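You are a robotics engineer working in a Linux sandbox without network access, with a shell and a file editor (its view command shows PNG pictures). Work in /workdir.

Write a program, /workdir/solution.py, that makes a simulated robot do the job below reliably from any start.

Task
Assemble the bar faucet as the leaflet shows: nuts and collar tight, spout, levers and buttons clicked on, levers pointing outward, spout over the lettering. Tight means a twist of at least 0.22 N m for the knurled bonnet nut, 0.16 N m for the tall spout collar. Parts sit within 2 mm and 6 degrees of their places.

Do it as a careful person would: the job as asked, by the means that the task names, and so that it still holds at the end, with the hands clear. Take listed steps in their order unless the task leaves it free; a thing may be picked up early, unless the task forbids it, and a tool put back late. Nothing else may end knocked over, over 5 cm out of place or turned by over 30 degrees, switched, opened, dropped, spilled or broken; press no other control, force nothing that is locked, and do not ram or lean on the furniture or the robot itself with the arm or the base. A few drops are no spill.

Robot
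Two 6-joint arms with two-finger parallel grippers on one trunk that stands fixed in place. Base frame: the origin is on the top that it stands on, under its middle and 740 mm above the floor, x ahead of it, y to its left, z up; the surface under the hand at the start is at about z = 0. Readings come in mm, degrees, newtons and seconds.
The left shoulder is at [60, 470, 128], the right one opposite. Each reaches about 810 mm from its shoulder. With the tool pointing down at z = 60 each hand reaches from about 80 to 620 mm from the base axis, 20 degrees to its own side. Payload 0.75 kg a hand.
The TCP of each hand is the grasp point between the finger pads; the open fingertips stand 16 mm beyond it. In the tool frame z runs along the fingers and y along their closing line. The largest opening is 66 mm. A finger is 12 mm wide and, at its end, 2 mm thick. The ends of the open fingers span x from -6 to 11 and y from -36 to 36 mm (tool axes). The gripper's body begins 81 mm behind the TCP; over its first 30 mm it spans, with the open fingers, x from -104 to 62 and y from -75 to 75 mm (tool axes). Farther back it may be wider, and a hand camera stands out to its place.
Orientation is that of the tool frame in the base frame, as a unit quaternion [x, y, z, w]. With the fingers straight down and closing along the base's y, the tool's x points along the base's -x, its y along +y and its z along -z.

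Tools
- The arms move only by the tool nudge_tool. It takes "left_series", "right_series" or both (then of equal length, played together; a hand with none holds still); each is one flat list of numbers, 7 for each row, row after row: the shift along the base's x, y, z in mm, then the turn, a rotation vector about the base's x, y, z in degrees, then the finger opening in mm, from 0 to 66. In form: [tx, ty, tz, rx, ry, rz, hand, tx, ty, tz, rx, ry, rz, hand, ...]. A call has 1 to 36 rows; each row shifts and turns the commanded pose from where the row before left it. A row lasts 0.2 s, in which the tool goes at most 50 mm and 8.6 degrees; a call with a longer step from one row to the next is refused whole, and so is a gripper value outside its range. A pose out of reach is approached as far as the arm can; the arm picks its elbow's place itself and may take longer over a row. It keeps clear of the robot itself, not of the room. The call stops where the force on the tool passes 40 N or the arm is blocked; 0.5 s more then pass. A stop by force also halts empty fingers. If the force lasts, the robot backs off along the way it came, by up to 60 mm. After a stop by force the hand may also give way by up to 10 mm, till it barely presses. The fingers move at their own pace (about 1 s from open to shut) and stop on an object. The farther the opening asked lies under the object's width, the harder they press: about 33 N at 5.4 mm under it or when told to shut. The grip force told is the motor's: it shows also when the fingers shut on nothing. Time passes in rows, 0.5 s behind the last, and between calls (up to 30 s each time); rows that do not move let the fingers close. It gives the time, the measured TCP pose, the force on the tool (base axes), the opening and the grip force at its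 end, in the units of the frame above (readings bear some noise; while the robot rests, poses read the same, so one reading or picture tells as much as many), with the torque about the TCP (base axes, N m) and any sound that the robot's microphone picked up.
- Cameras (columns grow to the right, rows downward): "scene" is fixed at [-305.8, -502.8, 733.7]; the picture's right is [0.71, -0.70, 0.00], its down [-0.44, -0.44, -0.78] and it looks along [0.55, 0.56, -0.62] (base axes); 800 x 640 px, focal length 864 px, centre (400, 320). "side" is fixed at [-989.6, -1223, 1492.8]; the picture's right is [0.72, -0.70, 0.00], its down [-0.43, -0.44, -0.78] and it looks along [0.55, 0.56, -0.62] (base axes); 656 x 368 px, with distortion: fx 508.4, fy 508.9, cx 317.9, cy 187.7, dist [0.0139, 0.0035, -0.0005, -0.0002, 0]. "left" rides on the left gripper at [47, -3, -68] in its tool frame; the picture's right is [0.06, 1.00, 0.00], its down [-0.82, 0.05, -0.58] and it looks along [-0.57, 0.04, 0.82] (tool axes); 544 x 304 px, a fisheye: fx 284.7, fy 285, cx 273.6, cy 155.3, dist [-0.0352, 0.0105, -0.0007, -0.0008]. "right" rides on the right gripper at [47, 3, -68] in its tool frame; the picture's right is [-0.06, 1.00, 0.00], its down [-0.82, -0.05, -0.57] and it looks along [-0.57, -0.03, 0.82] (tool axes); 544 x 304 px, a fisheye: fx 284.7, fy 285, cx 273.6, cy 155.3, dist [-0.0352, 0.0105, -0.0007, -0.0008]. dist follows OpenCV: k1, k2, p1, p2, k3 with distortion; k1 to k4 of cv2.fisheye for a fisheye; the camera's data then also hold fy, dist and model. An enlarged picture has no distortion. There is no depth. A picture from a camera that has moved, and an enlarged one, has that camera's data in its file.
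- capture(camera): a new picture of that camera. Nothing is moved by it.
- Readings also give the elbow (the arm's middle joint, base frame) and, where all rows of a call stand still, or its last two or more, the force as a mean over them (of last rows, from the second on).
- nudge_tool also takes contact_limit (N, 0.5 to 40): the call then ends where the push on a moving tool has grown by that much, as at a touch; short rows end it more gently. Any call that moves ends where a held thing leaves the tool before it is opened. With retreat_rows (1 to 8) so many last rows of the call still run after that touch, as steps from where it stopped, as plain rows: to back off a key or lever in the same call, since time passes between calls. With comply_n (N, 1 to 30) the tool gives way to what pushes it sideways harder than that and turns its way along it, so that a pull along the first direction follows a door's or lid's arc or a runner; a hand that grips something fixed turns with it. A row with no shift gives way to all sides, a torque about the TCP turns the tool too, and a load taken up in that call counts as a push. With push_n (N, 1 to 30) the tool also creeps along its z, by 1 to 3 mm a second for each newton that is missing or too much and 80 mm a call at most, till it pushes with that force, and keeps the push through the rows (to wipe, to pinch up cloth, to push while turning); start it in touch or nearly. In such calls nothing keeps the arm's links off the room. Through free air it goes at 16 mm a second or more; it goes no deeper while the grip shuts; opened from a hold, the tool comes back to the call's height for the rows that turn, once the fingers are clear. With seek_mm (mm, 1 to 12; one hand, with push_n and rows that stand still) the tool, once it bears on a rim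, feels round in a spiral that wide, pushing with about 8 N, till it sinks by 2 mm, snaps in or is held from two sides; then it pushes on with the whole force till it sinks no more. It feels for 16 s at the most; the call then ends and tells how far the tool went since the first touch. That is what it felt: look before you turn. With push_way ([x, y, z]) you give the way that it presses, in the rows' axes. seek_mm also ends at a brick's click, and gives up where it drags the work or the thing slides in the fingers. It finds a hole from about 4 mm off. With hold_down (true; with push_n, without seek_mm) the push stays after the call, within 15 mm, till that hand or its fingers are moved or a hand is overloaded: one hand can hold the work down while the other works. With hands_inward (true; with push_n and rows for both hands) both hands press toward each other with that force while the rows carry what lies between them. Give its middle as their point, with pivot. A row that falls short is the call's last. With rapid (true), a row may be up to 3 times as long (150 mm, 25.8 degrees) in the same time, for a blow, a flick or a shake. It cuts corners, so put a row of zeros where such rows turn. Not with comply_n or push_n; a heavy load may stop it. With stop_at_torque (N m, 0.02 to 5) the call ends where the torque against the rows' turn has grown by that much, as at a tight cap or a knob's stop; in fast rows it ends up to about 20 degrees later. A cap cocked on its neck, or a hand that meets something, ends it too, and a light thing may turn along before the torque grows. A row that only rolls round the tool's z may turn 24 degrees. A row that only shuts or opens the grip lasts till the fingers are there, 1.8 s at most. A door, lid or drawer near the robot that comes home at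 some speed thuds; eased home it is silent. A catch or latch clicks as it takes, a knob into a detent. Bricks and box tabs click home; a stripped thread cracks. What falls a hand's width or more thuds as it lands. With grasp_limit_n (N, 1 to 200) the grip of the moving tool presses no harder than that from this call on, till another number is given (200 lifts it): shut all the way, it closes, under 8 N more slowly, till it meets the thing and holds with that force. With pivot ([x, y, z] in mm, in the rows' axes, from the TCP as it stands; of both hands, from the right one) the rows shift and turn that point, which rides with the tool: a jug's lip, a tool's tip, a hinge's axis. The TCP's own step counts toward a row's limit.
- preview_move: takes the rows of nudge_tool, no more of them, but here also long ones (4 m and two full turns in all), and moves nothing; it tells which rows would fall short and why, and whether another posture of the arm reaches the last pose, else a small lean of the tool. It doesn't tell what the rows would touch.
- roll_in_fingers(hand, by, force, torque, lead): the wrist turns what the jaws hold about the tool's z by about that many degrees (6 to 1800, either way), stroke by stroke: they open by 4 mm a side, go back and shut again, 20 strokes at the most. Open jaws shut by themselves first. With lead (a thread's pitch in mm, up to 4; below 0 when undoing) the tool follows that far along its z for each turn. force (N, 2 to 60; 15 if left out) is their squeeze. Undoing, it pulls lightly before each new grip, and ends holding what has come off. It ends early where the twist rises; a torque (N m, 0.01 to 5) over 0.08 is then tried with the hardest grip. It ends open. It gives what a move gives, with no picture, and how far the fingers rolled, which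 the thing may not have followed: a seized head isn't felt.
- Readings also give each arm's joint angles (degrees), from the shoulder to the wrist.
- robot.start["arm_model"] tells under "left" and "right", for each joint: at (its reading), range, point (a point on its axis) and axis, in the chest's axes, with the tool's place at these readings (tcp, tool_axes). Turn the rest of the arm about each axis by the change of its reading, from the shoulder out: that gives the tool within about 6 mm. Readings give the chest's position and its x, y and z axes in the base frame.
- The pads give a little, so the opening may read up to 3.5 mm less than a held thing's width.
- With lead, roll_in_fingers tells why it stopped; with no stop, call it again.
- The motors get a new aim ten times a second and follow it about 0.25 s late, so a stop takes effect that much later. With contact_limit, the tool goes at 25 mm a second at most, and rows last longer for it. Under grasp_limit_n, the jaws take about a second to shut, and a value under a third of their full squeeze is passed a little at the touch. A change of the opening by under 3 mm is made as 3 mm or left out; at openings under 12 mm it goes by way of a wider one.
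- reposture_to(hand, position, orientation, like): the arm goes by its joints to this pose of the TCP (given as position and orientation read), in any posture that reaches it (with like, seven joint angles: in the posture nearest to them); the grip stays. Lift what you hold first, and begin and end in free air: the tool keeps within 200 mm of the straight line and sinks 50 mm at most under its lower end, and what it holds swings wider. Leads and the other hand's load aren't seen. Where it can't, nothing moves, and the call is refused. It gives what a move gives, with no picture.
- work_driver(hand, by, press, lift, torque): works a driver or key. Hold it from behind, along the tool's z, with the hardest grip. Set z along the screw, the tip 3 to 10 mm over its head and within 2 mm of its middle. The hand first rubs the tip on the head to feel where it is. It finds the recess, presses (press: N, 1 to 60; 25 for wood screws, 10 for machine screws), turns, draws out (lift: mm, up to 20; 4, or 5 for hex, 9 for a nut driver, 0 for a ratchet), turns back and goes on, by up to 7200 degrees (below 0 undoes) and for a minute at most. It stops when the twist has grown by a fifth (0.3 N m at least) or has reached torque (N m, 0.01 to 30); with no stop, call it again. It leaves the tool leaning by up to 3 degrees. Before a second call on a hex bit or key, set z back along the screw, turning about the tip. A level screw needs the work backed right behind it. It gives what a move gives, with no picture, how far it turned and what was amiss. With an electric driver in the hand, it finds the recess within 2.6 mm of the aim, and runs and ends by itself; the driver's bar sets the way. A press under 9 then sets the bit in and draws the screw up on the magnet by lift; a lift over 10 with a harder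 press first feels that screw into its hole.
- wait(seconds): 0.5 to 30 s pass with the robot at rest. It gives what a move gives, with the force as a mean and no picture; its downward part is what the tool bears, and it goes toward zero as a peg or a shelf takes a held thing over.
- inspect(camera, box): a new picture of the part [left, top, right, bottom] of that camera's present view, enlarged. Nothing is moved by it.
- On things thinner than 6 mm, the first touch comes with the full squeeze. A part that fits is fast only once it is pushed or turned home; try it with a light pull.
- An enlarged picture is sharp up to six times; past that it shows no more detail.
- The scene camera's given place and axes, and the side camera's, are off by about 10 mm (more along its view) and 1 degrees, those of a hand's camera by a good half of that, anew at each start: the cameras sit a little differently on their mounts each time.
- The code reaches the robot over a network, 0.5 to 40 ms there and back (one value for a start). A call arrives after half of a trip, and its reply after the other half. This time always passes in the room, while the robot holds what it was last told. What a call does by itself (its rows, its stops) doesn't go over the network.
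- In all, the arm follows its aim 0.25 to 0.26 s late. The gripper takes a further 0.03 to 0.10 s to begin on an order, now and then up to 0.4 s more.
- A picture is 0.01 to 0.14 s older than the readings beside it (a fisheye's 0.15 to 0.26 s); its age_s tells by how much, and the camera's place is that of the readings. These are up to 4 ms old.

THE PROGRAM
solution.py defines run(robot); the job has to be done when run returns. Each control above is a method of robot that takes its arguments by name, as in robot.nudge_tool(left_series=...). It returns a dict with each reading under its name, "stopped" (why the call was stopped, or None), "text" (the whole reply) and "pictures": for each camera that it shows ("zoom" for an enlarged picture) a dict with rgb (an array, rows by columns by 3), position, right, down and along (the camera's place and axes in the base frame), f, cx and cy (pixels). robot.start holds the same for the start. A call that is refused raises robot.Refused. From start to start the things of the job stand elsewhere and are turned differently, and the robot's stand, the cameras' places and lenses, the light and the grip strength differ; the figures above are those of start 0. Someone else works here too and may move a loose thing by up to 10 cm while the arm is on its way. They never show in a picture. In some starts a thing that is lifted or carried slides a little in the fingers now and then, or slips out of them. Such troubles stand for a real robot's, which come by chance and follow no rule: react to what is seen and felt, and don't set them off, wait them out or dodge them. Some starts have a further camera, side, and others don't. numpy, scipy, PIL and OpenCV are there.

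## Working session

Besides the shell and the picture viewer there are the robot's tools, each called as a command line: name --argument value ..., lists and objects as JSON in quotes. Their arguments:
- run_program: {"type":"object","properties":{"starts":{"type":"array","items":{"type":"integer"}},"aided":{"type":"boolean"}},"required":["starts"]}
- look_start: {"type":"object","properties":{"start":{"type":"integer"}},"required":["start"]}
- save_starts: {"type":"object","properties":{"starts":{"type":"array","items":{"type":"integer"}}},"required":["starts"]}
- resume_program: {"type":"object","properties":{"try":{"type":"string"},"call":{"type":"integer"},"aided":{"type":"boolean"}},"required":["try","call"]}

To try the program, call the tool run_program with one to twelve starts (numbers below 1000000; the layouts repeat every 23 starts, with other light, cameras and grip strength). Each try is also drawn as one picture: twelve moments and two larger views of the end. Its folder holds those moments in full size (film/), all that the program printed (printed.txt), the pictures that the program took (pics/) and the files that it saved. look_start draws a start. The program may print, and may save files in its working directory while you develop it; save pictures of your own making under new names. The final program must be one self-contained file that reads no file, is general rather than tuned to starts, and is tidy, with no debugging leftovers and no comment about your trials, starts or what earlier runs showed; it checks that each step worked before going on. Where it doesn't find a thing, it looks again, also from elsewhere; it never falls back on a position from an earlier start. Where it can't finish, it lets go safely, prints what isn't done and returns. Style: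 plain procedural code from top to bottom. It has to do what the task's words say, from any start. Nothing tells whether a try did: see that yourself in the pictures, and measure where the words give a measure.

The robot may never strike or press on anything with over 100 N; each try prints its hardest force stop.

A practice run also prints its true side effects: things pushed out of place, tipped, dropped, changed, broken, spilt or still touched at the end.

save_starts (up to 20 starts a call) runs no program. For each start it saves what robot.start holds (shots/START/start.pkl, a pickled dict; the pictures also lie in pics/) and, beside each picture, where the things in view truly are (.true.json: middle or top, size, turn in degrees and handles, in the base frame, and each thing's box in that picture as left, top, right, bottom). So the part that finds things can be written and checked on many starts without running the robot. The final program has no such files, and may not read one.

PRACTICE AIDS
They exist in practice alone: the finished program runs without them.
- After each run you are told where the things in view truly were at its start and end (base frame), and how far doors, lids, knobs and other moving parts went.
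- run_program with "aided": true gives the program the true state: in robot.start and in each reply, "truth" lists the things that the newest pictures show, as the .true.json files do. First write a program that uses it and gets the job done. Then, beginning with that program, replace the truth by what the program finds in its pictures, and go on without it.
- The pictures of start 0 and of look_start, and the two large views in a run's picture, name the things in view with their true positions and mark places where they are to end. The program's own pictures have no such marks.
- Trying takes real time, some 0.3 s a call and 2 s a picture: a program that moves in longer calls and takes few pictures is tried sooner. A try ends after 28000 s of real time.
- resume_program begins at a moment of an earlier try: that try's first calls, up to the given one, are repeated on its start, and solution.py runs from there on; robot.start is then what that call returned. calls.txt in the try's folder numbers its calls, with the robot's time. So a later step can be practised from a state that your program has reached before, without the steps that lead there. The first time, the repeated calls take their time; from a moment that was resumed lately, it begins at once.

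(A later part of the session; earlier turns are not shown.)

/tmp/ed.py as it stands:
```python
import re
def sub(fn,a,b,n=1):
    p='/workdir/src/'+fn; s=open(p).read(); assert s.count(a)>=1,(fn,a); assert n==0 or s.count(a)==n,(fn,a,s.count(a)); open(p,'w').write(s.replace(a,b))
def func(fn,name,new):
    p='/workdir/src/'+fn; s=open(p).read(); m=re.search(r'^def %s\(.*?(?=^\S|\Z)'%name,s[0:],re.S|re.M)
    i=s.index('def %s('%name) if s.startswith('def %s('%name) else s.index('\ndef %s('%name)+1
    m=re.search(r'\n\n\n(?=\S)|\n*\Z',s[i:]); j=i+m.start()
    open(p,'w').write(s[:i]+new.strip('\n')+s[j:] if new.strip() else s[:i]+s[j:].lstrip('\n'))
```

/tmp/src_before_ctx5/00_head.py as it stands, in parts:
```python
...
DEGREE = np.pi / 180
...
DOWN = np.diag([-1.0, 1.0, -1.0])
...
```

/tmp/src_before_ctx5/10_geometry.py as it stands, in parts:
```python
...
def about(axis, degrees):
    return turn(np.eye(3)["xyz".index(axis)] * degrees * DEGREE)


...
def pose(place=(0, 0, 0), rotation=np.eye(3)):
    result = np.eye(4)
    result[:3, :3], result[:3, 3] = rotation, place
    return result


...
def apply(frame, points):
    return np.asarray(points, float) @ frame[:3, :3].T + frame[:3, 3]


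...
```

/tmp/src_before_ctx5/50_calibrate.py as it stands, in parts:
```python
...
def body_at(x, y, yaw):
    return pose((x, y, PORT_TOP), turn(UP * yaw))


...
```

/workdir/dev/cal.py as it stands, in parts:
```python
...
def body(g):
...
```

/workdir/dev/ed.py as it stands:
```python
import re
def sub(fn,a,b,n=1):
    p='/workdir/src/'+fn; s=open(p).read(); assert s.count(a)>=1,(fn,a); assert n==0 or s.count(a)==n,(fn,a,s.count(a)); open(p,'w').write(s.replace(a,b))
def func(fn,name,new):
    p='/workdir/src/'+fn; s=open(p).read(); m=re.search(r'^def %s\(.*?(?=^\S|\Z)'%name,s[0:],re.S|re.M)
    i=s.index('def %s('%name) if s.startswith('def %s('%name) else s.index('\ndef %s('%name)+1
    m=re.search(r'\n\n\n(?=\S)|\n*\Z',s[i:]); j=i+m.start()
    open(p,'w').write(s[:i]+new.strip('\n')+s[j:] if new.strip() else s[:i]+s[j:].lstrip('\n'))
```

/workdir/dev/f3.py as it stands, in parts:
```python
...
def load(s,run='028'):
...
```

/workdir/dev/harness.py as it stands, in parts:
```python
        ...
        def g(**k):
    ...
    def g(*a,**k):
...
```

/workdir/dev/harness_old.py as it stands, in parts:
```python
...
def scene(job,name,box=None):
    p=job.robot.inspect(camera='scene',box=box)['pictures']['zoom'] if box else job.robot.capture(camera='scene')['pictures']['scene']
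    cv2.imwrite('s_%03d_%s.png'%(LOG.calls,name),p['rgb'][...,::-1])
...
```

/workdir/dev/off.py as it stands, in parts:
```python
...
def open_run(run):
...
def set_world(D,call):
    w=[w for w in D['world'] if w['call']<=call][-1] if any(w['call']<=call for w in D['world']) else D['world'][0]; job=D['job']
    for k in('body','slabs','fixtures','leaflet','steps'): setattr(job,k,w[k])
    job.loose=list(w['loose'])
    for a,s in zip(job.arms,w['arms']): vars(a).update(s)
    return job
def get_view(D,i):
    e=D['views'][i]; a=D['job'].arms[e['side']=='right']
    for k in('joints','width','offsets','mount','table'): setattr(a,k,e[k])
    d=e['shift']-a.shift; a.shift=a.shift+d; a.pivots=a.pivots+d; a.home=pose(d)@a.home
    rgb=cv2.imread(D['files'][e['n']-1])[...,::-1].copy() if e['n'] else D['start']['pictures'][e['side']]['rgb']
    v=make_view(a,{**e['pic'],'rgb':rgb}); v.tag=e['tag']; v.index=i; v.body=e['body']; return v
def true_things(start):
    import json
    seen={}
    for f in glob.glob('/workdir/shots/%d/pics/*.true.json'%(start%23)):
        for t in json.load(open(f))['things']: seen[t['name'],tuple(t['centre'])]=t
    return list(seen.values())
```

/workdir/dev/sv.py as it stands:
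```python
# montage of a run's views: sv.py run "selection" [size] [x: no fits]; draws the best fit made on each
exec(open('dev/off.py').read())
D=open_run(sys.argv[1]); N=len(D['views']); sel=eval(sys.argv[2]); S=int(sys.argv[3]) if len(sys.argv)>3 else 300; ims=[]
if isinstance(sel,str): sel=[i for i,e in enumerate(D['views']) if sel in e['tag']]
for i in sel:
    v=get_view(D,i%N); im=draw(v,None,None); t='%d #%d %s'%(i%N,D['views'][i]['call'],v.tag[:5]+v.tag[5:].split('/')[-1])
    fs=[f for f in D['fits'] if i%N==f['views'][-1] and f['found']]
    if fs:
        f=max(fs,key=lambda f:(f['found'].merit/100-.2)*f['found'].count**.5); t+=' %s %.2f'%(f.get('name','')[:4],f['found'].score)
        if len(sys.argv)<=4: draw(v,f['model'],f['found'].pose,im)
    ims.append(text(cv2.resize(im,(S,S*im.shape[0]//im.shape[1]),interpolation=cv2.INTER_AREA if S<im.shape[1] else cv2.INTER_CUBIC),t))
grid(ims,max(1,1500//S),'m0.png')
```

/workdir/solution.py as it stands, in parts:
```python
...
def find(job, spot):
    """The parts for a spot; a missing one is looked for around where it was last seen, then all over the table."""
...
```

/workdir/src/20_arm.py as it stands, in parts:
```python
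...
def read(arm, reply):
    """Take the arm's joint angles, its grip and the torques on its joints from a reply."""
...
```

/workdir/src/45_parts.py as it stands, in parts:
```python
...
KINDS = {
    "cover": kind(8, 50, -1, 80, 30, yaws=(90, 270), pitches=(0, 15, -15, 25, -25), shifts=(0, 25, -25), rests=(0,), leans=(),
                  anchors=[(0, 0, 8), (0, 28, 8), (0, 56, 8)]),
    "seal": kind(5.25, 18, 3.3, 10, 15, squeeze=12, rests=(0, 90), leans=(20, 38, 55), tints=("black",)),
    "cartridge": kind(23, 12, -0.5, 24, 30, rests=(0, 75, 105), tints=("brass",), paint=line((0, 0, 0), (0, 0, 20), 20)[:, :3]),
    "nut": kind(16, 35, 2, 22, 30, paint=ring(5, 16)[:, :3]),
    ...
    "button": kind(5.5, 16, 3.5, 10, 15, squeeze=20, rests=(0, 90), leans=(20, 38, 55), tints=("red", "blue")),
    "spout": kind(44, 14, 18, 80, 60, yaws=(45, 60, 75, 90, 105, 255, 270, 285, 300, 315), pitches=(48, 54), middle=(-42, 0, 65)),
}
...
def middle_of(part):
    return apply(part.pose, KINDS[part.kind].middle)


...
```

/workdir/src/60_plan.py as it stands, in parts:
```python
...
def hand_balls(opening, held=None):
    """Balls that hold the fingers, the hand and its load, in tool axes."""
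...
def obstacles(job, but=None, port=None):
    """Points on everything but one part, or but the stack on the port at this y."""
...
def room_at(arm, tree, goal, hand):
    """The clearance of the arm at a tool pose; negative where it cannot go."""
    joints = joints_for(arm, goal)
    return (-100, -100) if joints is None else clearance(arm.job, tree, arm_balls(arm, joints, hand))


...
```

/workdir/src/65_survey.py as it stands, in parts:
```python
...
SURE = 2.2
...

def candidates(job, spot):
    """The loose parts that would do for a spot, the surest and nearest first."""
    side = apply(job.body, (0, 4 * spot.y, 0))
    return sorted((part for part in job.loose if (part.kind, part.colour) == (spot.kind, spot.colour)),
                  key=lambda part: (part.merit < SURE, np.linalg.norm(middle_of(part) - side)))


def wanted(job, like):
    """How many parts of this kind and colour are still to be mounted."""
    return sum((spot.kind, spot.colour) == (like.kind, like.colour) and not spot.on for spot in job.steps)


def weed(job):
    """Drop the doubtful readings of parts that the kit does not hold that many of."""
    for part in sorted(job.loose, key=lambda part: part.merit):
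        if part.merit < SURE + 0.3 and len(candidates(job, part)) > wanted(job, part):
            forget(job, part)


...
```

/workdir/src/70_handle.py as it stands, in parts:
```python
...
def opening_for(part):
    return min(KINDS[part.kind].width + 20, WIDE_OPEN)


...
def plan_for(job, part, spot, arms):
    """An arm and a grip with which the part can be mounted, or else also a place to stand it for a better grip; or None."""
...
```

```bash
cd /workdir && cat > dev/sp.py <<'EOF'
exec(open('dev/off.py').read())
D=open_run('030_start7'); job=set_world(D,870)
spout=[p for p in job.loose if p.kind=='spout'][0]; job.loose=[spout]
spot=job.steps[-1]
print(job.body[:3,3],[ (s.pose[:3,3],s.half) for s in job.slabs if s.pose[2,3]>30])
for s in range(12):
    T={t['name']:t for t in true_things(s)}
    print(s,[(k,np.round(t['centre']),round(t.get('turn',t.get('yaw',0)) or 0)) for k,t in T.items() if 'spout' in k or 'body' in k])
EOF
python dev/sp.py; python - <<'EOF'
import json,glob
f=glob.glob('/workdir/shots/0/pics/*scene.true.json')[0]
d=json.load(open(f)); print([ (t['name']) for t in d['things']]); print([t for t in d['things'] if 'spout' in t['name']])
EOF
```

```text
[261.62 -44.95  71.86] [(array([ 369.64, -366.37,   54.  ]), array([22., 22.]))]
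0 [('brass tap body', array([248.,   7.,  36.]), -88), ('tall spout collar', array([ 325., -207.,   28.]), 54), ('gooseneck spout', array([ 325., -310.,  100.]), -90), ('spout parts board', array([ 285., -240.,   27.]), -90)]
1 [('brass tap body', array([330.,  -1.,  36.]), -88), ('tall spout collar', array([211., -47.,  18.]), 13), ('gooseneck spout', array([ 375., -310.,  100.]), -90)]
2 [('brass tap body', array([275., -40.,  36.]), -90), ('tall spout collar', array([  66., -298.,   18.]), -33), ('gooseneck spout', array([ 325., -360.,  100.]), -90), ('spout parts board', array([ 285., -290.,   27.]), -90)]
3 [('brass tap body', array([307.,   2.,  36.]), -90), ('tall spout collar', array([ 172., -251.,   18.]), -53), ('gooseneck spout', array([ 375., -310.,  100.]), -90), ('spout parts board', array([ 335., -240.,   27.]), -90)]
4 [('brass tap body', array([321.,  10.,  36.]), -92), ('tall spout collar', array([ 232., -382.,   18.]), -175), ('gooseneck spout', array([ 375., -310.,  100.]), -90), ('spout parts board', array([ 335., -240.,   27.]), -90)]
5 [('brass tap body', array([289., -30.,  36.]), -94), ('tall spout collar', array([ 458., -302.,   18.]), 89), ('gooseneck spout', array([ 325., -360.,  100.]), -90)]
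6 [('brass tap body', array([303., -44.,  36.]), -88), ('tall spout collar', array([ 176., -154.,   18.]), 121), ('gooseneck spout', array([ 325., -360.,  100.]), -90)]
7 [('brass tap body', array([261., -42.,  36.]), -92), ('tall spout collar', array([ 231., -457.,   18.]), -47), ('gooseneck spout', array([ 325., -360.,  100.]), -90), ('spout parts board', array([ 285., -290.,   27.]), -90)]
8 [('brass tap body', array([274., -36.,  36.]), -86), ('tall spout collar', array([ 103., -292.,   18.]), 135), ('gooseneck spout', array([ 330., -350.,  100.]), -90)]
9 [('brass tap body', array([325.,  10.,  36.]), -90), ('tall spout collar', array([ 290., -391.,   18.]), -116), ('gooseneck spout', array([ 375., -310.,  100.]), -90)]
10 [('brass tap body', array([301.,   6.,  36.]), -83), ('tall spout collar', array([ 166., -237.,   18.]), -164), ('gooseneck spout', array([ 375., -310.,  100.]), -90), ('spout parts board', array([ 335., -240.,   27.]), -90)]
11 [('brass tap body', array([325.,  10.,  36.]), -90), ('tall spout collar', array([ 378., -236.,   28.]), -19), ('gooseneck spout', array([ 375., -310.,  100.]), -90), ('spout parts board', array([ 335., -240.,   27.]), -90)]
['brass tap body', 'chrome deck cover', 'seat seal', 'seat seal', 'seat seal', 'valve cartridge', 'valve cartridge', 'knurled bonnet nut', 'knurled bonnet nut', 'tall spout collar', 'red banded lever', 'blue banded lever', 'index button', 'index button', 'gooseneck spout', 'spout parts board']
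[{'name': 'tall spout collar', 'centre': [325.0, -207.0, 28.0], 'size': [35.0, 35.0, 44.0], 'yaw': 54.0, 'tilt': 90, 'foot_top_z': [10.0, 45.0], 'box': [602, 437, 644, 486]}, {'name': 'gooseneck spout', 'centre': [325.0, -310.0, 100.0], 'size': [22.0, 104.0, 176.0], 'yaw': -90.0, 'tilt': 3, 'foot_top_z': [10.0, 191.0], 'box': [695, 412, 756, 489]}, {'name': 'spout parts board', 'centre': [285.0, -240.0, 27.0], 'size': [220.0, 250.0, 54.0], 'yaw': -90.0, 'tilt': 0, 'foot_top_z': [0.0, 54.0], 'box': [470, 402, 769, 640]}]
```

```bash
cd /workdir && cat > dev/sp.py <<'EOF'
exec(open('dev/off.py').read())
D=open_run('030_start7'); job=set_world(D,870)
spout=[p for p in job.loose if p.kind=='spout'][0]; job.loose=[spout]
spot=job.steps[-1]
holder=[s for s in job.slabs if s.pose[2,3]>30][0]
exec(sys.argv[1] if len(sys.argv)>1 else '')
def yawof(g):
    r=g[:3,:3]@DOWN; return round(np.degrees(np.arctan2(-r[0,1],r[1,1])))%360
for sx,sy in ((370,-310),(420,-310),(370,-360),(420,-360)):
  holder.pose=pose((sx,sy,54))
  for syaw in (-30,-15,0,15,30):
    spout.pose=pose((sx,sy,53),about('z',syaw)); out=[]
    for b in ((248,10,3),(330,10,-3),(330,10,7),(250,-45,-5),(305,-45,4),(335,-45,0)):
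        job.body=body_at(b[0],b[1],b[2]*DEGREE)
        p=plan_for(job,spout,spot,job.arms)
        out.append('%s%3d c%3.0f'%(p.arm.side[0],yawof(p.grip),p.cost) if p else '---------')
    print(sx,sy,'%3d'%syaw,' | '.join(out),flush=True)
EOF
time python dev/sp.py
```

```text
370 -310 -30 r270 c 64 | r270 c 64 | r270 c 64 | r270 c 64 | r270 c 64 | r270 c 64
370 -310 -15 r270 c 64 | r270 c 64 | r270 c 63 | r270 c 64 | r270 c 63 | r270 c 63
370 -310   0 r270 c 63 | r270 c 63 | r270 c 63 | r270 c 63 | r270 c 63 | r270 c 63
370 -310  15 r270 c 63 | r270 c 63 | r270 c 62 | r270 c 63 | r270 c 62 | r270 c 62
370 -310  30 r270 c 62 | r270 c 62 | r270 c 62 | r270 c 62 | r270 c 62 | r270 c 62
420 -310 -30 r270 c 64 | r270 c 64 | r270 c 64 | r270 c 64 | r270 c 64 | r270 c 64
420 -310 -15 r270 c 64 | r270 c 64 | r270 c 63 | r270 c 64 | r270 c 63 | r270 c 63
420 -310   0 r270 c 63 | r270 c 63 | r270 c 63 | r270 c 63 | r270 c 63 | r270 c 63
420 -310  15 r270 c 63 | r270 c 63 | r270 c 62 | r270 c 63 | r270 c 62 | r270 c 62
420 -310  30 r270 c 62 | r270 c 62 | r270 c 62 | r270 c 62 | r270 c 62 | r270 c 62
370 -360 -30 r270 c 82 | r270 c 82 | r270 c 82 | r270 c 82 | r270 c 82 | r270 c 82
370 -360 -15 r315 c105 | r315 c105 | r315 c106 | r315 c104 | r315 c104 | r315 c104
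370 -360   0 r315 c 86 | r315 c 86 | r315 c 88 | r315 c 86 | r315 c 86 | r315 c 86
370 -360  15 r300 c 76 | r300 c 76 | r300 c 76 | r300 c 76 | r300 c 76 | r300 c 76
370 -360  30 r285 c 70 | r285 c 70 | r285 c 70 | r285 c 70 | r285 c 70 | r285 c 70
420 -360 -30 r270 c 82 | r270 c 82 | r270 c 82 | r270 c 82 | r270 c 82 | r270 c 82
420 -360 -15 r315 c105 | r315 c105 | r315 c106 | r315 c105 | r315 c104 | r315 c105
420 -360   0 r315 c 86 | r315 c 86 | r315 c 88 | r315 c 86 | r315 c 86 | r315 c 86
420 -360  15 r300 c 76 | r300 c 76 | r300 c 76 | r300 c 76 | r300 c 76 | r300 c 76
420 -360  30 r285 c 70 | r285 c 70 | r285 c 70 | r285 c 70 | r285 c 70 | r285 c 70
real	0m49.803s
user	0m49.370s
sys	0m0.110s
```

```bash
cd /workdir && cat > dev/sp2.py <<'EOF'
exec(open('dev/off.py').read())
D=open_run('030_start7'); job=set_world(D,870)
spout=[p for p in job.loose if p.kind=='spout'][0]; job.loose=[spout]
spot=job.steps[-1]
holder=[s for s in job.slabs if s.pose[2,3]>30][0]
exec(sys.argv[1] if len(sys.argv)>1 else '')
def yawof(g):
    r=g[:3,:3]@DOWN; return round(np.degrees(np.arctan2(-r[0,1],r[1,1])))%360
for sx,sy in ((370,-364),):
  holder.pose=pose((sx,sy,54))
  for syaw in range(-60,61,5):
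    out=[]
    for tilt in ((0,0),(3,0),(-3,0),(0,-3)):
        spout.pose=pose((sx,sy,53),about('z',syaw)@about('x',tilt[0])@about('y',tilt[1]))
        job.body=body_at(300,-40,0)
        p=plan_for(job,spout,spot,job.arms)
        out.append('%s%3d c%3.0f'%(p.arm.side[0],yawof(p.grip),p.cost) if p else '---------')
    print(sx,sy,'%3d'%syaw,' | '.join(out),flush=True)
EOF
python dev/sp2.py; python dev/sp2.py "KINDS['spout'].yaws=(30,45,60,75,90,105,240,255,270,285,300,315,330)"
```

```text
370 -364 -60 r270 c 65 | r270 c 66 | r270 c 64 | r270 c 65
370 -364 -55 r270 c 65 | r270 c 66 | r270 c 64 | r270 c 65
370 -364 -50 r270 c 65 | r270 c 65 | r270 c 64 | r270 c 65
370 -364 -45 r270 c 64 | r270 c 65 | r270 c 64 | r270 c 64
370 -364 -40 r270 c 64 | r270 c 68 | r270 c 64 | r270 c 64
370 -364 -35 r270 c 70 | r270 c102 | r270 c 64 | r270 c 66
370 -364 -30 r255 c104 | r255 c108 | r270 c 70 | r270 c 78
370 -364 -25 r255 c113 | --------- | r270 c100 | r255 c109
370 -364 -20 --------- | --------- | r315 c120 | ---------
370 -364 -15 r315 c153 | --------- | r315 c 91 | r315 c110
370 -364 -10 r315 c 92 | --------- | r315 c 86 | r315 c 90
370 -364  -5 r315 c 86 | r315 c 92 | r315 c 86 | r315 c 85
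370 -364   0 r315 c 86 | r315 c 86 | r300 c 81 | r315 c 85
370 -364   5 r300 c 82 | r315 c 86 | r300 c 76 | r300 c 83
370 -364  10 r300 c 76 | r300 c 82 | r300 c 76 | r300 c 76
370 -364  15 r300 c 76 | r300 c 77 | r285 c 75 | r300 c 76
370 -364  20 r300 c 76 | r300 c 76 | r285 c 70 | r300 c 75
370 -364  25 r285 c 70 | r285 c 75 | r285 c 69 | r285 c 71
370 -364  30 r285 c 70 | r285 c 70 | r270 c 67 | r285 c 69
370 -364  35 r270 c 67 | r285 c 70 | r270 c 61 | r285 c 69
370 -364  40 r270 c 61 | r270 c 65 | r270 c 61 | r270 c 64
370 -364  45 r270 c 61 | r270 c 62 | r270 c 60 | r270 c 61
370 -364  50 r270 c 61 | r270 c 62 | r270 c 60 | r270 c 61
370 -364  55 r270 c 61 | r270 c 61 | r270 c 60 | r270 c 61
370 -364  60 r270 c 61 | r270 c 61 | r270 c 60 | r270 c 60
370 -364 -60 r270 c 65 | r270 c 66 | r270 c 64 | r270 c 65
370 -364 -55 r270 c 65 | r270 c 66 | r270 c 64 | r270 c 65
370 -364 -50 r270 c 65 | r270 c 65 | r270 c 64 | r270 c 65
370 -364 -45 r270 c 64 | r270 c 65 | r270 c 64 | r270 c 64
370 -364 -40 r270 c 64 | r270 c 68 | r270 c 64 | r270 c 64
370 -364 -35 r270 c 70 | r270 c102 | r270 c 64 | r270 c 66
370 -364 -30 r255 c104 | r255 c108 | r270 c 70 | r270 c 78
370 -364 -25 r330 c 72 | r330 c123 | r330 c 66 | r330 c 68
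370 -364 -20 r330 c 66 | r330 c 71 | r330 c 66 | r330 c 66
370 -364 -15 r330 c 66 | r330 c 66 | r330 c 66 | r330 c 65
370 -364 -10 r330 c 66 | r330 c 66 | r330 c 66 | r330 c 65
370 -364  -5 r330 c 66 | r330 c 66 | r330 c 65 | r330 c 65
370 -364   0 r330 c 65 | r330 c 66 | r330 c 65 | r330 c 65
370 -364   5 r330 c 65 | r330 c 66 | r330 c 65 | r330 c 65
370 -364  10 r330 c 65 | r330 c 65 | r330 c 65 | r330 c 64
370 -364  15 r330 c 65 | r330 c 65 | r330 c 65 | r330 c 64
370 -364  20 r330 c 65 | r330 c 65 | r330 c 64 | r330 c 64
370 -364  25 r330 c 64 | r285 c 75 | r330 c 64 | r330 c 64
370 -364  30 r285 c 70 | r285 c 70 | r330 c 64 | r330 c 63
370 -364  35 r285 c 70 | r285 c 70 | r270 c 61 | r330 c 63
370 -364  40 r270 c 61 | r270 c 65 | r270 c 61 | r270 c 64
370 -364  45 r270 c 61 | r270 c 62 | r270 c 60 | r270 c 61
370 -364  50 r270 c 61 | r270 c 62 | r270 c 60 | r270 c 61
370 -364  55 r270 c 61 | r270 c 61 | r270 c 60 | r270 c 61
370 -364  60 r270 c 61 | r270 c 61 | r270 c 60 | r270 c 60
```

```bash
cd /workdir && python - <<'EOF'
exec(open('dev/ed.py').read())
sub('45_parts.py','yaws=(45, 60, 75, 90, 105, 255, 270, 285, 300, 315)','yaws=(*range(30, 106, 15), *range(255, 331, 15))')
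EOF
./mk
```

```text
(no output)
```

run_program --starts '[1,2,3,4]'

```text
start 1: the program ran to its end; ended at 236 s after 193 calls; force stops 0; side effects: none; picture: runs/031_start1/film.png
truly, at the start (base frame, mm): brass tap body middle [330.0, -1.0, 36.0], turned -88.0 degrees; chrome deck cover middle [370.0, 246.0, 18.0], turned 180.0 degrees; seat seal middle [206.0, 30.0, 5.0], turned 147.0 degrees; seat seal middle [163.0, 113.0, 5.0], turned -106.0 degrees; seat seal middle [219.0, 141.0, 10.0], turned 35.0 degrees; valve cartridge middle [320.0, 307.0, 33.0], turned -88.0 degrees; valve cartridge middle [197.0, 231.0, 23.0], turned 9.0 degrees; knurled bonnet nut middle [172.0, -284.0, 16.0], turned 8.0 degrees; knurled bonnet nut middle [479.0, -336.0, 16.0], turned 156.0 degrees; tall spout collar middle [211.0, -47.0, 18.0], turned 13.0 degrees; red banded lever middle [310.0, -202.0, 24.0], turned -90.0 degrees; blue banded lever middle [163.0, -136.0, 14.0], turned -160.0 degrees; index button middle [430.0, -165.0, 16.0], turned -90.0 degrees; index button middle [430.0, -225.0, 16.0], turned -90.0 degrees; gooseneck spout middle [375.0, -310.0, 100.0], turned -90.0 degrees; valve parts board middle [332.0, 263.0, 5.0], turned -88.0 degrees
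truly, at the end (base frame, mm): brass tap body middle [330.0, -1.0, 36.0], turned -88.0 degrees; chrome deck cover middle [370.0, 246.0, 18.0], turned 180.0 degrees; seat seal middle [206.0, 30.0, 5.0], turned 147.0 degrees; seat seal middle [163.0, 113.0, 5.0], turned -106.0 degrees; seat seal middle [219.0, 141.0, 10.0], turned 35.0 degrees; valve cartridge middle [320.0, 307.0, 33.0], turned -88.0 degrees; valve cartridge middle [197.0, 231.0, 23.0], turned 9.0 degrees; knurled bonnet nut middle [172.0, -284.0, 16.0], turned 8.0 degrees; knurled bonnet nut middle [479.0, -336.0, 16.0], turned 156.0 degrees; tall spout collar middle [211.0, -47.0, 18.0], turned 13.0 degrees; red banded lever middle [310.0, -202.0, 24.0], turned -90.0 degrees; blue banded lever middle [163.0, -136.0, 14.0], turned -160.0 degrees; index button middle [430.0, -165.0, 16.0], turned -90.0 degrees; index button middle [430.0, -225.0, 16.0], turned -90.0 degrees; gooseneck spout middle [375.0, -310.0, 100.0], turned -90.0 degrees; valve parts board middle [332.0, 263.0, 5.0], turned -88.0 degrees
#165 cove0: AttributeError("'types.SimpleNamespace' object has no attribute 'y'")
#169 cove0: AttributeError("'types.SimpleNamespace' object has no attribute 'y'")
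#172 cove0: AttributeError("'types.SimpleNamespace' object has no attribute 'y'")
#175 cove0: AttributeError("'types.SimpleNamespace' object has no attribute 'y'")
#178 cove0: AttributeError("'types.SimpleNamespace' object has no attribute 'y'")
#181 cove0: AttributeError("'types.SimpleNamespace' object has no attribute 'y'")
#184 cove0: AttributeError("'types.SimpleNamespace' object has no attribute 'y'")
#187 cove0: AttributeError("'types.SimpleNamespace' object has no attribute 'y'")
Not done: the cover at the middle port, the seal at the hot port, the seal at the middle port, the seal at the cold port, the cartridge at the hot port, the cartridge at the cold port, the nut at the hot port, the nut at the cold port, the collar at the middle port, the red lever at the hot port, the blue lever at the cold port, the red button at the hot port, the blue button at the cold port, the spout at the middle port.
calls 193 pics 126 real 454 cpu 80

start 2: the program ran to its end; ended at 223 s after 189 calls; force stops 0; side effects: none; picture: runs/031_start2/film.png
truly, at the start (base frame, mm): brass tap body middle [275.0, -40.0, 36.0], turned -90.0 degrees; chrome deck cover middle [112.0, 312.0, 8.0], turned -114.0 degrees; seat seal middle [173.0, 56.0, 5.0], turned -58.0 degrees; seat seal middle [366.0, 9.0, 5.0], turned -154.0 degrees; seat seal middle [205.0, 381.0, 5.0], turned -103.0 degrees; valve cartridge middle [275.0, 255.0, 33.0], turned -90.0 degrees; valve cartridge middle [365.0, 79.0, 23.0], turned 113.0 degrees; knurled bonnet nut middle [409.0, -87.0, 16.0], turned -84.0 degrees; knurled bonnet nut middle [230.0, -431.0, 16.0], turned -109.0 degrees; tall spout collar middle [66.0, -298.0, 18.0], turned -33.0 degrees; red banded lever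 middle [260.0, -252.0, 24.0], turned -90.0 degrees; blue banded lever middle [97.0, -197.0, 14.0], turned -142.0 degrees; index button middle [380.0, -215.0, 16.0], turned -90.0 degrees; index button middle [380.0, -275.0, 16.0], turned -90.0 degrees; gooseneck spout middle [325.0, -360.0, 100.0], turned -90.0 degrees; spout parts board middle [285.0, -290.0, 27.0], turned -90.0 degrees
truly, at the end (base frame, mm): brass tap body middle [275.0, -40.0, 36.0], turned -90.0 degrees; chrome deck cover middle [112.0, 312.0, 8.0], turned -114.0 degrees; seat seal middle [173.0, 56.0, 5.0], turned -58.0 degrees; seat seal middle [366.0, 9.0, 5.0], turned -154.0 degrees; valve cartridge middle [275.0, 255.0, 33.0], turned -90.0 degrees; valve cartridge middle [365.0, 79.0, 23.0], turned 113.0 degrees; knurled bonnet nut middle [409.0, -87.0, 16.0], turned -84.0 degrees; knurled bonnet nut middle [230.0, -431.0, 16.0], turned -109.0 degrees; tall spout collar middle [66.0, -298.0, 18.0], turned -33.0 degrees; red banded lever middle [260.0, -252.0, 24.0], turned -90.0 degrees; blue banded lever middle [97.0, -197.0, 14.0], turned -142.0 degrees; index button middle [380.0, -215.0, 16.0], turned -90.0 degrees; index button middle [380.0, -275.0, 16.0], turned -90.0 degrees; gooseneck spout middle [325.0, -360.0, 100.0], turned -90.0 degrees; valve parts board middle [285.0, 210.0, 5.0], turned -90.0 degrees; spout parts board middle [285.0, -290.0, 27.0], turned -90.0 degrees
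#161 cove0: AttributeError("'types.SimpleNamespace' object has no attribute 'y'")
#165 cove0: AttributeError("'types.SimpleNamespace' object has no attribute 'y'")
#168 cove0: AttributeError("'types.SimpleNamespace' object has no attribute 'y'")
#171 cove0: AttributeError("'types.SimpleNamespace' object has no attribute 'y'")
#174 cove0: AttributeError("'types.SimpleNamespace' object has no attribute 'y'")
#177 cove0: AttributeError("'types.SimpleNamespace' object has no attribute 'y'")
#180 cove0: AttributeError("'types.SimpleNamespace' object has no attribute 'y'")
#183 cove0: AttributeError("'types.SimpleNamespace' object has no attribute 'y'")
Not done: the cover at the middle port, the seal at the hot port, the seal at the middle port, the seal at the cold port, the cartridge at the hot port, the cartridge at the cold port, the nut at the hot port, the nut at the cold port, the collar at the middle port, the red lever at the hot port, the blue lever at the cold port, the red button at the hot port, the blue button at the cold port, the spout at the middle port.
calls 189 pics 122 real 441 cpu 73

start 3: the program ran to its end; ended at 224 s after 189 calls; force stops 0; side effects: none; picture: runs/031_start3/film.png
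truly, at the start (base frame, mm): brass tap body middle [307.0, 2.0, 36.0], turned -90.0 degrees; chrome deck cover middle [476.0, 299.0, 17.0], turned -165.0 degrees; seat seal middle [319.0, 453.0, 5.0], turned -105.0 degrees; seat seal middle [336.0, 125.0, 5.0], turned -64.0 degrees; seat seal middle [174.0, 137.0, 5.0], turned -140.0 degrees; valve cartridge middle [335.0, 301.0, 33.0], turned -88.0 degrees; valve cartridge middle [189.0, 183.0, 23.0], turned 129.0 degrees; knurled bonnet nut middle [253.0, -408.0, 16.0], turned 57.0 degrees; knurled bonnet nut middle [517.0, -249.0, 16.0], turned 47.0 degrees; tall spout collar middle [172.0, -251.0, 18.0], turned -53.0 degrees; red banded lever middle [310.0, -202.0, 24.0], turned -90.0 degrees; blue banded lever middle [166.0, -366.0, 14.0], turned -148.0 degrees; index button middle [430.0, -165.0, 16.0], turned -90.0 degrees; index button middle [430.0, -225.0, 16.0], turned -90.0 degrees; gooseneck spout middle [375.0, -310.0, 100.0], turned -90.0 degrees; spout parts board middle [335.0, -240.0, 27.0], turned -90.0 degrees
truly, at the end (base frame, mm): brass tap body middle [307.0, 2.0, 36.0], turned -90.0 degrees; chrome deck cover middle [476.0, 299.0, 17.0], turned -165.0 degrees; seat seal middle [319.0, 453.0, 5.0], turned -105.0 degrees; seat seal middle [336.0, 125.0, 5.0], turned -64.0 degrees; seat seal middle [174.0, 137.0, 5.0], turned -140.0 degrees; valve cartridge middle [335.0, 301.0, 33.0], turned -88.0 degrees; valve cartridge middle [189.0, 183.0, 23.0], turned 129.0 degrees; knurled bonnet nut middle [253.0, -408.0, 16.0], turned 57.0 degrees; knurled bonnet nut middle [517.0, -249.0, 16.0], turned 47.0 degrees; tall spout collar middle [172.0, -251.0, 18.0], turned -53.0 degrees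; red banded lever middle [310.0, -202.0, 24.0], turned -90.0 degrees; blue banded lever middle [166.0, -366.0, 14.0], turned -148.0 degrees; index button middle [430.0, -165.0, 16.0], turned -90.0 degrees; index button middle [430.0, -225.0, 16.0], turned -90.0 degrees; gooseneck spout middle [375.0, -310.0, 100.0], turned -90.0 degrees; valve parts board middle [347.0, 256.0, 5.0], turned -88.0 degrees
#161 cove0: AttributeError("'types.SimpleNamespace' object has no attribute 'y'")
#165 cove0: AttributeError("'types.SimpleNamespace' object has no attribute 'y'")
#168 cove0: AttributeError("'types.SimpleNamespace' object has no attribute 'y'")
#171 cove0: AttributeError("'types.SimpleNamespace' object has no attribute 'y'")
#174 cove0: AttributeError("'types.SimpleNamespace' object has no attribute 'y'")
#177 cove0: AttributeError("'types.SimpleNamespace' object has no attribute 'y'")
#180 cove0: AttributeError("'types.SimpleNamespace' object has no attribute 'y'")
#183 cove0: AttributeError("'types.SimpleNamespace' object has no attribute 'y'")
Not done: the cover at the middle port, the seal at the hot port, the seal at the middle port, the seal at the cold port, the cartridge at the hot port, the cartridge at the cold port, the nut at the hot port, the nut at the cold port, the collar at the middle port, the red lever at the hot port, the blue lever at the cold port, the red button at the hot port, the blue button at the cold port, the spout at the middle port.
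calls 189 pics 122 real 433 cpu 73

start 4: the program ran to its end; ended at 228 s after 197 calls; force stops 0; side effects: none; picture: runs/031_start4/film.png
truly, at the start (base frame, mm): brass tap body middle [321.0, 10.0, 36.0], turned -92.0 degrees; chrome deck cover middle [490.0, 291.0, 15.0], turned -21.0 degrees; seat seal middle [175.0, 429.0, 5.0], turned 40.0 degrees; seat seal middle [212.0, 1.0, 5.0], turned 53.0 degrees; seat seal middle [278.0, 378.0, 9.0], turned -145.0 degrees; valve cartridge middle [325.0, 305.0, 33.0], turned -90.0 degrees; valve cartridge middle [398.0, 154.0, 33.0], turned 80.0 degrees; knurled bonnet nut middle [329.0, -371.0, 16.0], turned 30.0 degrees; knurled bonnet nut middle [213.0, -68.0, 16.0], turned -81.0 degrees; tall spout collar middle [232.0, -382.0, 18.0], turned -175.0 degrees; red banded lever middle [310.0, -202.0, 24.0], turned -90.0 degrees; blue banded lever middle [452.0, 47.0, 14.0], turned -118.0 degrees; index button middle [430.0, -165.0, 16.0], turned -90.0 degrees; index button middle [430.0, -225.0, 16.0], turned -90.0 degrees; gooseneck spout middle [375.0, -310.0, 100.0], turned -90.0 degrees; spout parts board middle [335.0, -240.0, 27.0], turned -90.0 degrees
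truly, at the end (base frame, mm): brass tap body middle [321.0, 10.0, 36.0], turned -92.0 degrees; chrome deck cover middle [490.0, 291.0, 15.0], turned -21.0 degrees; seat seal middle [175.0, 429.0, 5.0], turned 40.0 degrees; seat seal middle [212.0, 1.0, 5.0], turned 53.0 degrees; seat seal middle [278.0, 378.0, 9.0], turned -145.0 degrees; valve cartridge middle [325.0, 305.0, 33.0], turned -90.0 degrees; valve cartridge middle [398.0, 154.0, 33.0], turned 80.0 degrees; knurled bonnet nut middle [329.0, -371.0, 16.0], turned 30.0 degrees; knurled bonnet nut middle [213.0, -68.0, 16.0], turned -81.0 degrees; tall spout collar middle [232.0, -382.0, 18.0], turned -175.0 degrees; red banded lever middle [310.0, -202.0, 24.0], turned -90.0 degrees; blue banded lever middle [452.0, 47.0, 14.0], turned -118.0 degrees; index button middle [430.0, -165.0, 16.0], turned -90.0 degrees; index button middle [430.0, -225.0, 16.0], turned -90.0 degrees; gooseneck spout middle [375.0, -310.0, 100.0], turned -90.0 degrees; valve parts board middle [335.0, 260.0, 5.0], turned -90.0 degrees
#169 cove0: AttributeError("'types.SimpleNamespace' object has no attribute 'y'")
#173 cove0: AttributeError("'types.SimpleNamespace' object has no attribute 'y'")
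#176 cove0: AttributeError("'types.SimpleNamespace' object has no attribute 'y'")
#179 cove0: AttributeError("'types.SimpleNamespace' object has no attribute 'y'")
#182 cove0: AttributeError("'types.SimpleNamespace' object has no attribute 'y'")
#185 cove0: AttributeError("'types.SimpleNamespace' object has no attribute 'y'")
#188 cove0: AttributeError("'types.SimpleNamespace' object has no attribute 'y'")
#191 cove0: AttributeError("'types.SimpleNamespace' object has no attribute 'y'")
Not done: the cover at the middle port, the seal at the hot port, the seal at the middle port, the seal at the cold port, the cartridge at the hot port, the cartridge at the cold port, the nut at the hot port, the nut at the cold port, the collar at the middle port, the red lever at the hot port, the blue lever at the cold port, the red button at the hot port, the blue button at the cold port, the spout at the middle port.
calls 197 pics 130 real 453 cpu 78
```

```bash
cd /workdir && python - <<'EOF'
exec(open('dev/ed.py').read())
func('65_survey.py','candidates','''
def alike(things, like):
    return [thing for thing in things if (thing.kind, thing.colour) == (like.kind, like.colour)]


def candidates(job, spot):
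    """The loose parts that would do for a spot, the surest and nearest first."""
    side = apply(job.body, (0, 4 * spot.y, 0))
    return sorted(alike(job.loose, spot), key=lambda part: (part.merit < SURE, np.linalg.norm(middle_of(part) - side)))
''')
sub('65_survey.py','return sum((spot.kind, spot.colour) == (like.kind, like.colour) and not spot.on for spot in job.steps)','return sum(not spot.on for spot in alike(job.steps, like))')
sub('65_survey.py','len(candidates(job, part)) > wanted(job, part)','len(alike(job.loose, part)) > wanted(job, part)')
EOF
for s in 1 2 3 4; do echo "== $s"; grep -A22 -m1 -e "-> survey" runs/031_start$s/log.txt | grep "^      " | sed 's/  */ /g'; done
```

```text
== 1
 (red button [ 431.3 -162.4 14.6] tilt 1 yaw 0 m2.1)
 (blue button [ 432.2 -222.8 14.2] tilt 0 yaw -0 m2.5)
 ( cartridge [197.1 232.2 26.2] tilt 1 yaw -0 m3.5)
 ( cartridge [318. 310.4 33.5] tilt 0 yaw -0 m3.2)
 ( collar [211.2 -45.6 18. ] tilt 91 yaw -77 m3.5)
 ( cover [368.2 249.4 18.7] tilt 0 yaw 90 m5.3)
 (blue lever [ 187. -126.4 15.5] tilt 0 yaw -159 m4.1)
 (red lever [ 311.5 -225.3 24.3] tilt 0 yaw 90 m4.4)
 ( nut [ 173.2 -283. 14.8] tilt 1 yaw 0 m3.4)
 ( nut [ 481.2 -333.8 14.7] tilt 1 yaw -0 m4.7)
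 ( seal [162.7 116.2 4.3] tilt 0 yaw -0 m3.0)
 ( seal [205.4 32.4 4.3] tilt 0 yaw 0 m3.2)
 ( seal [218.1 142.6 9.2] tilt 53 yaw 3 m2.5)
 ( spout [ 420.2 -304. 51.1] tilt 3 yaw 0 minf) cpu 68.9
 ~~~~~~^^^^^^^^^^^^
== 2
 (red button [ 381.7 -215. 14.4] tilt 0 yaw 0 m2.2)
 (blue button [ 381.7 -275.3 14.5] tilt 0 yaw -0 m2.5)
 ( cartridge [365.7 76.9 27.8] tilt 3 yaw -0 m2.1)
 ( cartridge [277.5 254.4 33.3] tilt 0 yaw 0 m2.8)
 ( collar [ 66.8 -297.7 16.8] tilt 90 yaw 147 m2.9)
 ( cover [114. 311.1 9.1] tilt 1 yaw 156 m4.1)
 (blue lever [ 117.5 -181.2 14.5] tilt 0 yaw -141 m3.9)
 (red lever [ 261.4 -277.2 24.9] tilt 0 yaw 90 m4.2)
 ( nut [411.1 -86.8 16.3] tilt 0 yaw 0 m3.9)
 ( nut [ 231.3 -431.4 15.7] tilt 1 yaw 0 m3.5)
 ( seal [174. 56.5 4.1] tilt 0 yaw 0 m2.7)
 ( seal [368.8 9.2 4.6] tilt 0 yaw -0 m2.8)
 ( seal [207.9 380.5 3.9] tilt 0 yaw 0 m2.1)
 ( spout [ 369.5 -359.2 54. ] tilt 4 yaw -2 minf) cpu 63.4
 ~~~~~~^^^^^^^^^^^^
== 3
 (red button [ 435.7 -167.3 14.4] tilt 1 yaw -0 m2.0)
 (blue button [ 435.1 -227.7 14. ] tilt 1 yaw -0 m2.2)
 ( cartridge [196.5 181.6 24.1] tilt 0 yaw 0 m3.4)
 ( cartridge [342.4 300.9 33.3] tilt 0 yaw 0 m3.3)
 ( collar [ 178.3 -251.2 18.9] tilt 90 yaw -143 m2.1)
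 ( cover [483.3 298.6 17.8] tilt 7 yaw 105 m4.7)
 (blue lever [ 191.6 -354.7 15.1] tilt 1 yaw -147 m2.7)
 (red lever [ 315. -229.1 24.4] tilt 0 yaw 89 m3.2)
 ( nut [ 521.8 -252.7 15.7] tilt 0 yaw 0 m4.0)
 ( nut [ 255.9 -410.5 15.5] tilt 0 yaw -0 m3.6)
 ( seal [181.4 135.7 4.1] tilt 0 yaw -0 m3.3)
 ( seal [343.3 123.7 4.9] tilt 0 yaw -0 m3.0)
 ( seal [324.9 454.1 3.9] tilt 0 yaw 0 m3.1)
 ( spout [ 422.8 -313.3 52.3] tilt 3 yaw -3 minf) cpu 63.3
 ~~~~~~^^^^^^^^^^^^
== 4
 (red button [ 432.8 -160.6 14.5] tilt 0 yaw 0 m2.1)
 (blue button [ 432.6 -220.9 14.1] tilt 0 yaw -0 m2.5)
 ( cartridge [396.8 160.1 33.8] tilt 0 yaw 0 m3.1)
 ( cartridge [321.6 311.8 32.7] tilt 1 yaw -0 m3.1)
 ( collar [ 235. -379.4 17.1] tilt 90 yaw 95 m2.5)
 ( cover [485.5 300.5 13.9] tilt 6 yaw -111 m6.5)
 (red lever [ 313.1 -223.9 24.3] tilt 0 yaw 90 m3.8)
 (blue lever [462.9 75.7 14. ] tilt 0 yaw -118 m3.8)
 ( nut [215.7 -63.8 14.8] tilt 0 yaw -0 m4.3)
 ( nut [ 331.9 -368.4 15.1] tilt 1 yaw 0 m4.4)
 ( seal [213.9 5.9 4.3] tilt 0 yaw 0 m3.1)
 ( seal [171.4 434.9 5.9] tilt 1 yaw 0 m2.4)
 ( seal [273.9 384.1 9.4] tilt 51 yaw 1 m1.9)
 ( spout [ 421.8 -306. 52.5] tilt 3 yaw -2 minf) cpu 66.4
 ~~~~~~^^^^^^^^^^^^
```

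```bash
cd /workdir && cat > /tmp/t.py <<'EOF'
exec(open('dev/off.py').read())
D=open_run('031_start4'); job=set_world(D,165); job.lost_at=None
n=len(job.loose); weed(job); print(n,len(job.loose))
for spot in job.steps:
    t=time.time()
    for part in find(job,spot):
        p=plan_for(job,part,spot,job.arms)
        print(spot.name,part.pose[:2,3],p and (p.arm.side,getattr(p,'cost',None),p.place is not None),'%.1f'%(time.time()-t))
EOF
python /tmp/t.py; ./mk; python -m pyflakes solution.py 2>&1 | head
```

```text
14 14
the cover at the middle port [485.48 300.51] ('left', np.float64(16.70000326303517), False) 0.6
the seal at the hot port [213.89   5.92] ('left', np.float64(18.05093758136689), False) 4.3
the seal at the hot port [171.37 434.92] None 6.1
the seal at the hot port [273.93 384.14] ('left', np.float64(35.60607448225214), False) 6.6
the seal at the middle port [213.89   5.92] ('left', np.float64(17.92504655519912), False) 4.3
the seal at the middle port [171.37 434.92] None 6.0
the seal at the middle port [273.93 384.14] ('left', np.float64(38.75772242097021), False) 6.5
the seal at the cold port [213.89   5.92] ('right', np.float64(17.841910223924568), False) 5.5
the seal at the cold port [171.37 434.92] None 9.5
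the seal at the cold port [273.93 384.14] ('left', np.float64(38.921427794893745), False) 10.2
the cartridge at the hot port [396.83 160.09] ('left', np.float64(14.582639592135237), False) 6.9
the cartridge at the hot port [321.59 311.81] ('left', np.float64(14.036527706991798), False) 12.1
the cartridge at the cold port [396.83 160.09] ('left', np.float64(25.15372456434141), False) 7.8
the cartridge at the cold port [321.59 311.81] ('left', np.float64(24.60761267919797), False) 15.9
the nut at the hot port [215.71 -63.84] ('left', np.float64(16.301929826594048), False) 6.6
the nut at the hot port [ 331.91 -368.36] ('right', np.float64(37.371659718716856), False) 11.6
the nut at the cold port [215.71 -63.84] ('right', np.float64(15.85570832414544), False) 10.1
the nut at the cold port [ 331.91 -368.36] ('right', np.float64(24.82980814796064), False) 17.9
the collar at the middle port [ 235.03 -379.37] ('right', None, True) 0.7
the red lever at the hot port [ 313.1  -223.93] ('right', np.float64(29.825492168644175), False) 2.4
the blue lever at the cold port [462.88  75.65] ('left', np.float64(31.677189791560497), False) 1.9
the red button at the hot port [ 432.83 -160.63] ('right', None, True) 4.5
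the blue button at the cold port [ 432.62 -220.9 ] ('right', np.float64(13.854279542407488), False) 5.0
the spout at the middle port [ 421.81 -306.03] ('right', np.float64(56.915629458968866), False) 0.5
python3.13: No module named pyflakes
```

```bash
cd /workdir && grep -n "identify.*seal" runs/031_start4/log.txt | head; cat > /tmp/t.py <<'EOF'
exec(open('dev/off.py').read())
D=open_run('031_start4'); job=set_world(D,165); job.lost_at=None
arm=job.arms[0]; print(arm.pivots[0],arm.shift,np.degrees(arm.limits).T)
part=[p for p in job.loose if p.kind=='seal' and p.pose[1,3]>420][0]
spec=KINDS['seal']; tree=obstacles(job,but=part); hand=hand_balls(opening_for(part))
for pitch in (0,15,30,45,-15,-30,-45):
    out=[]
    for yaw in range(0,360,30):
        hold = spec.hold * np.clip(2 * np.cos(pitch * DEGREE), -1, 1)
        grip = pose((0, 0, hold), about("z", yaw) @ about("y", pitch) @ DOWN) @ pose(-spec.pinch)
        out.append('%4.0f/%4.0f'%room_at(arm,tree,part.pose@grip,hand))
    print(pitch,' '.join(out))
EOF
python /tmp/t.py
```

```text
10:#88 v50     -> identify at [216.   0.] ( seal [213.9   5.9   4.3] tilt 0 yaw 0 m3.1) cpu 0.9
47:#148 v98     -> identify at [180. 430.] ( seal [171.4 434.9   5.9] tilt 1 yaw 0 m2.4) cpu 0.8
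49:#150 v100     -> identify at [272. 382.] ( seal [273.9 384.1   9.4] tilt 51 yaw 1 m1.9) cpu 0.7
[ 59.63 468.07  80.  ] [-0.37 -1.93  0.  ] [[-171. -100.   26. -171. -101. -171.]
 [ 171.   66.  174.  171.  122.  171.]]
0  -10/ -14    1/ -14   -2/ -13   -2/ -14   -2/ -14    8/ -14    7/ -14   -2/ -14   -2/ -13   -2/ -14   -1/ -14   -9/ -14
15    9/ -13   10/ -15   -4/ -15  -10/ -15   -9/ -15   -9/ -15  -34/ -15  -49/ -15  -19/ -15   -1/ -15   12/ -15    9/ -14
30   32/ -13   22/ -16  -10/ -16  -31/ -16  -17/ -16 -100/-100 -100/-100  -70/ -16  -19/ -16    8/ -16   24/ -16   18/ -16
45   29/ -13   25/ -16  -22/ -16  -43/ -16  -22/ -19 -100/-100 -100/-100  -18/ -16  -20/ -16   15/ -16   26/ -16    1/ -16
-15  -21/ -15  -38/ -15  -16/ -15   -2/ -15    8/ -15 -100/-100   24/ -12    7/ -15   -2/ -15   -2/ -15  -10/ -15   -2/ -15
-30 -100/-100  -75/ -16   -9/ -16   -1/ -16   22/ -16 -100/-100 -100/-100   20/ -16   -3/ -16   -9/ -16  -13/ -16 -100/-100
-45 -100/-100  -20/ -16  -20/ -16   12/ -16   25/ -17 -100/-100 -100/-100   24/ -16  -18/ -16  -38/ -16  -18/ -16 -100/-100
```

```bash
cd /workdir && python dev/sv.py 031_start4 "[96,97]" 700
```

```text
(no output)
```

View /workdir/m0.png

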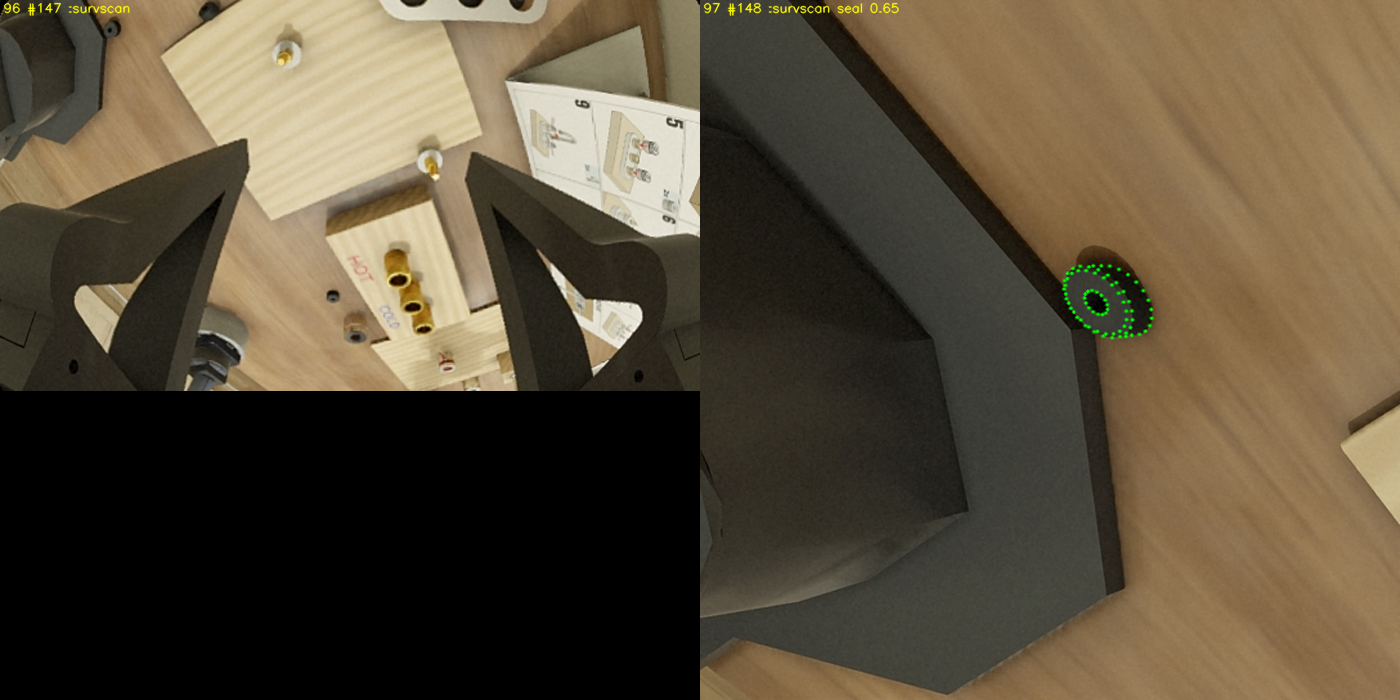

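```bash
cd /workdir && cat > /tmp/t.py <<'EOF'
exec(open('dev/off.py').read())
D=open_run('031_start4'); job=set_world(D,165); job.lost_at=None
v=get_view(D,97); arm=job.arms[0]
def bp(u,z):
    u=(np.array(u)+.5)*544/700-.5; d=v.pose[:3,:3]@np.r_[(u-v.centre)/v.focal,1]; return v.pose[:3,3]+d*(z-v.pose[2,3])/d[2]
for u in ((372,328),(405,595),(248,693),(85,0)): print(u,[bp(u,z)[:2]-arm.pivots[0][:2] for z in (10,15,20)])
for u in ((425,587),(396,340),(110,0)): print('foot',u,bp(u,0)[:2]-arm.pivots[0][:2])
part=[p for p in job.loose if p.kind=='seal' and p.pose[1,3]>420][0]; print(part.pose[:3,3]-arm.pivots[0])
EOF
python /tmp/t.py
```

```text
(372, 328) [array([ 98.79, -34.4 ]), array([102.47, -35.81]), array([106.16, -37.21])]
(405, 595) [array([ 38.08, -94.43]), array([ 42.7 , -94.92]), array([ 47.32, -95.4 ])]
(248, 693) [array([-46.03, -94.93]), array([-40.11, -95.4 ]), array([-34.19, -95.88])]
(85, 0) [array([96.51, 46.95]), array([100.23,  44.29]), array([103.95,  41.63])]
foot (425, 587) [ 37.78 -94.52]
foot (396, 340) [ 95.32 -36.98]
foot (110, 0) [95.05 49.45]
[111.74 -33.15 -74.1 ]
```

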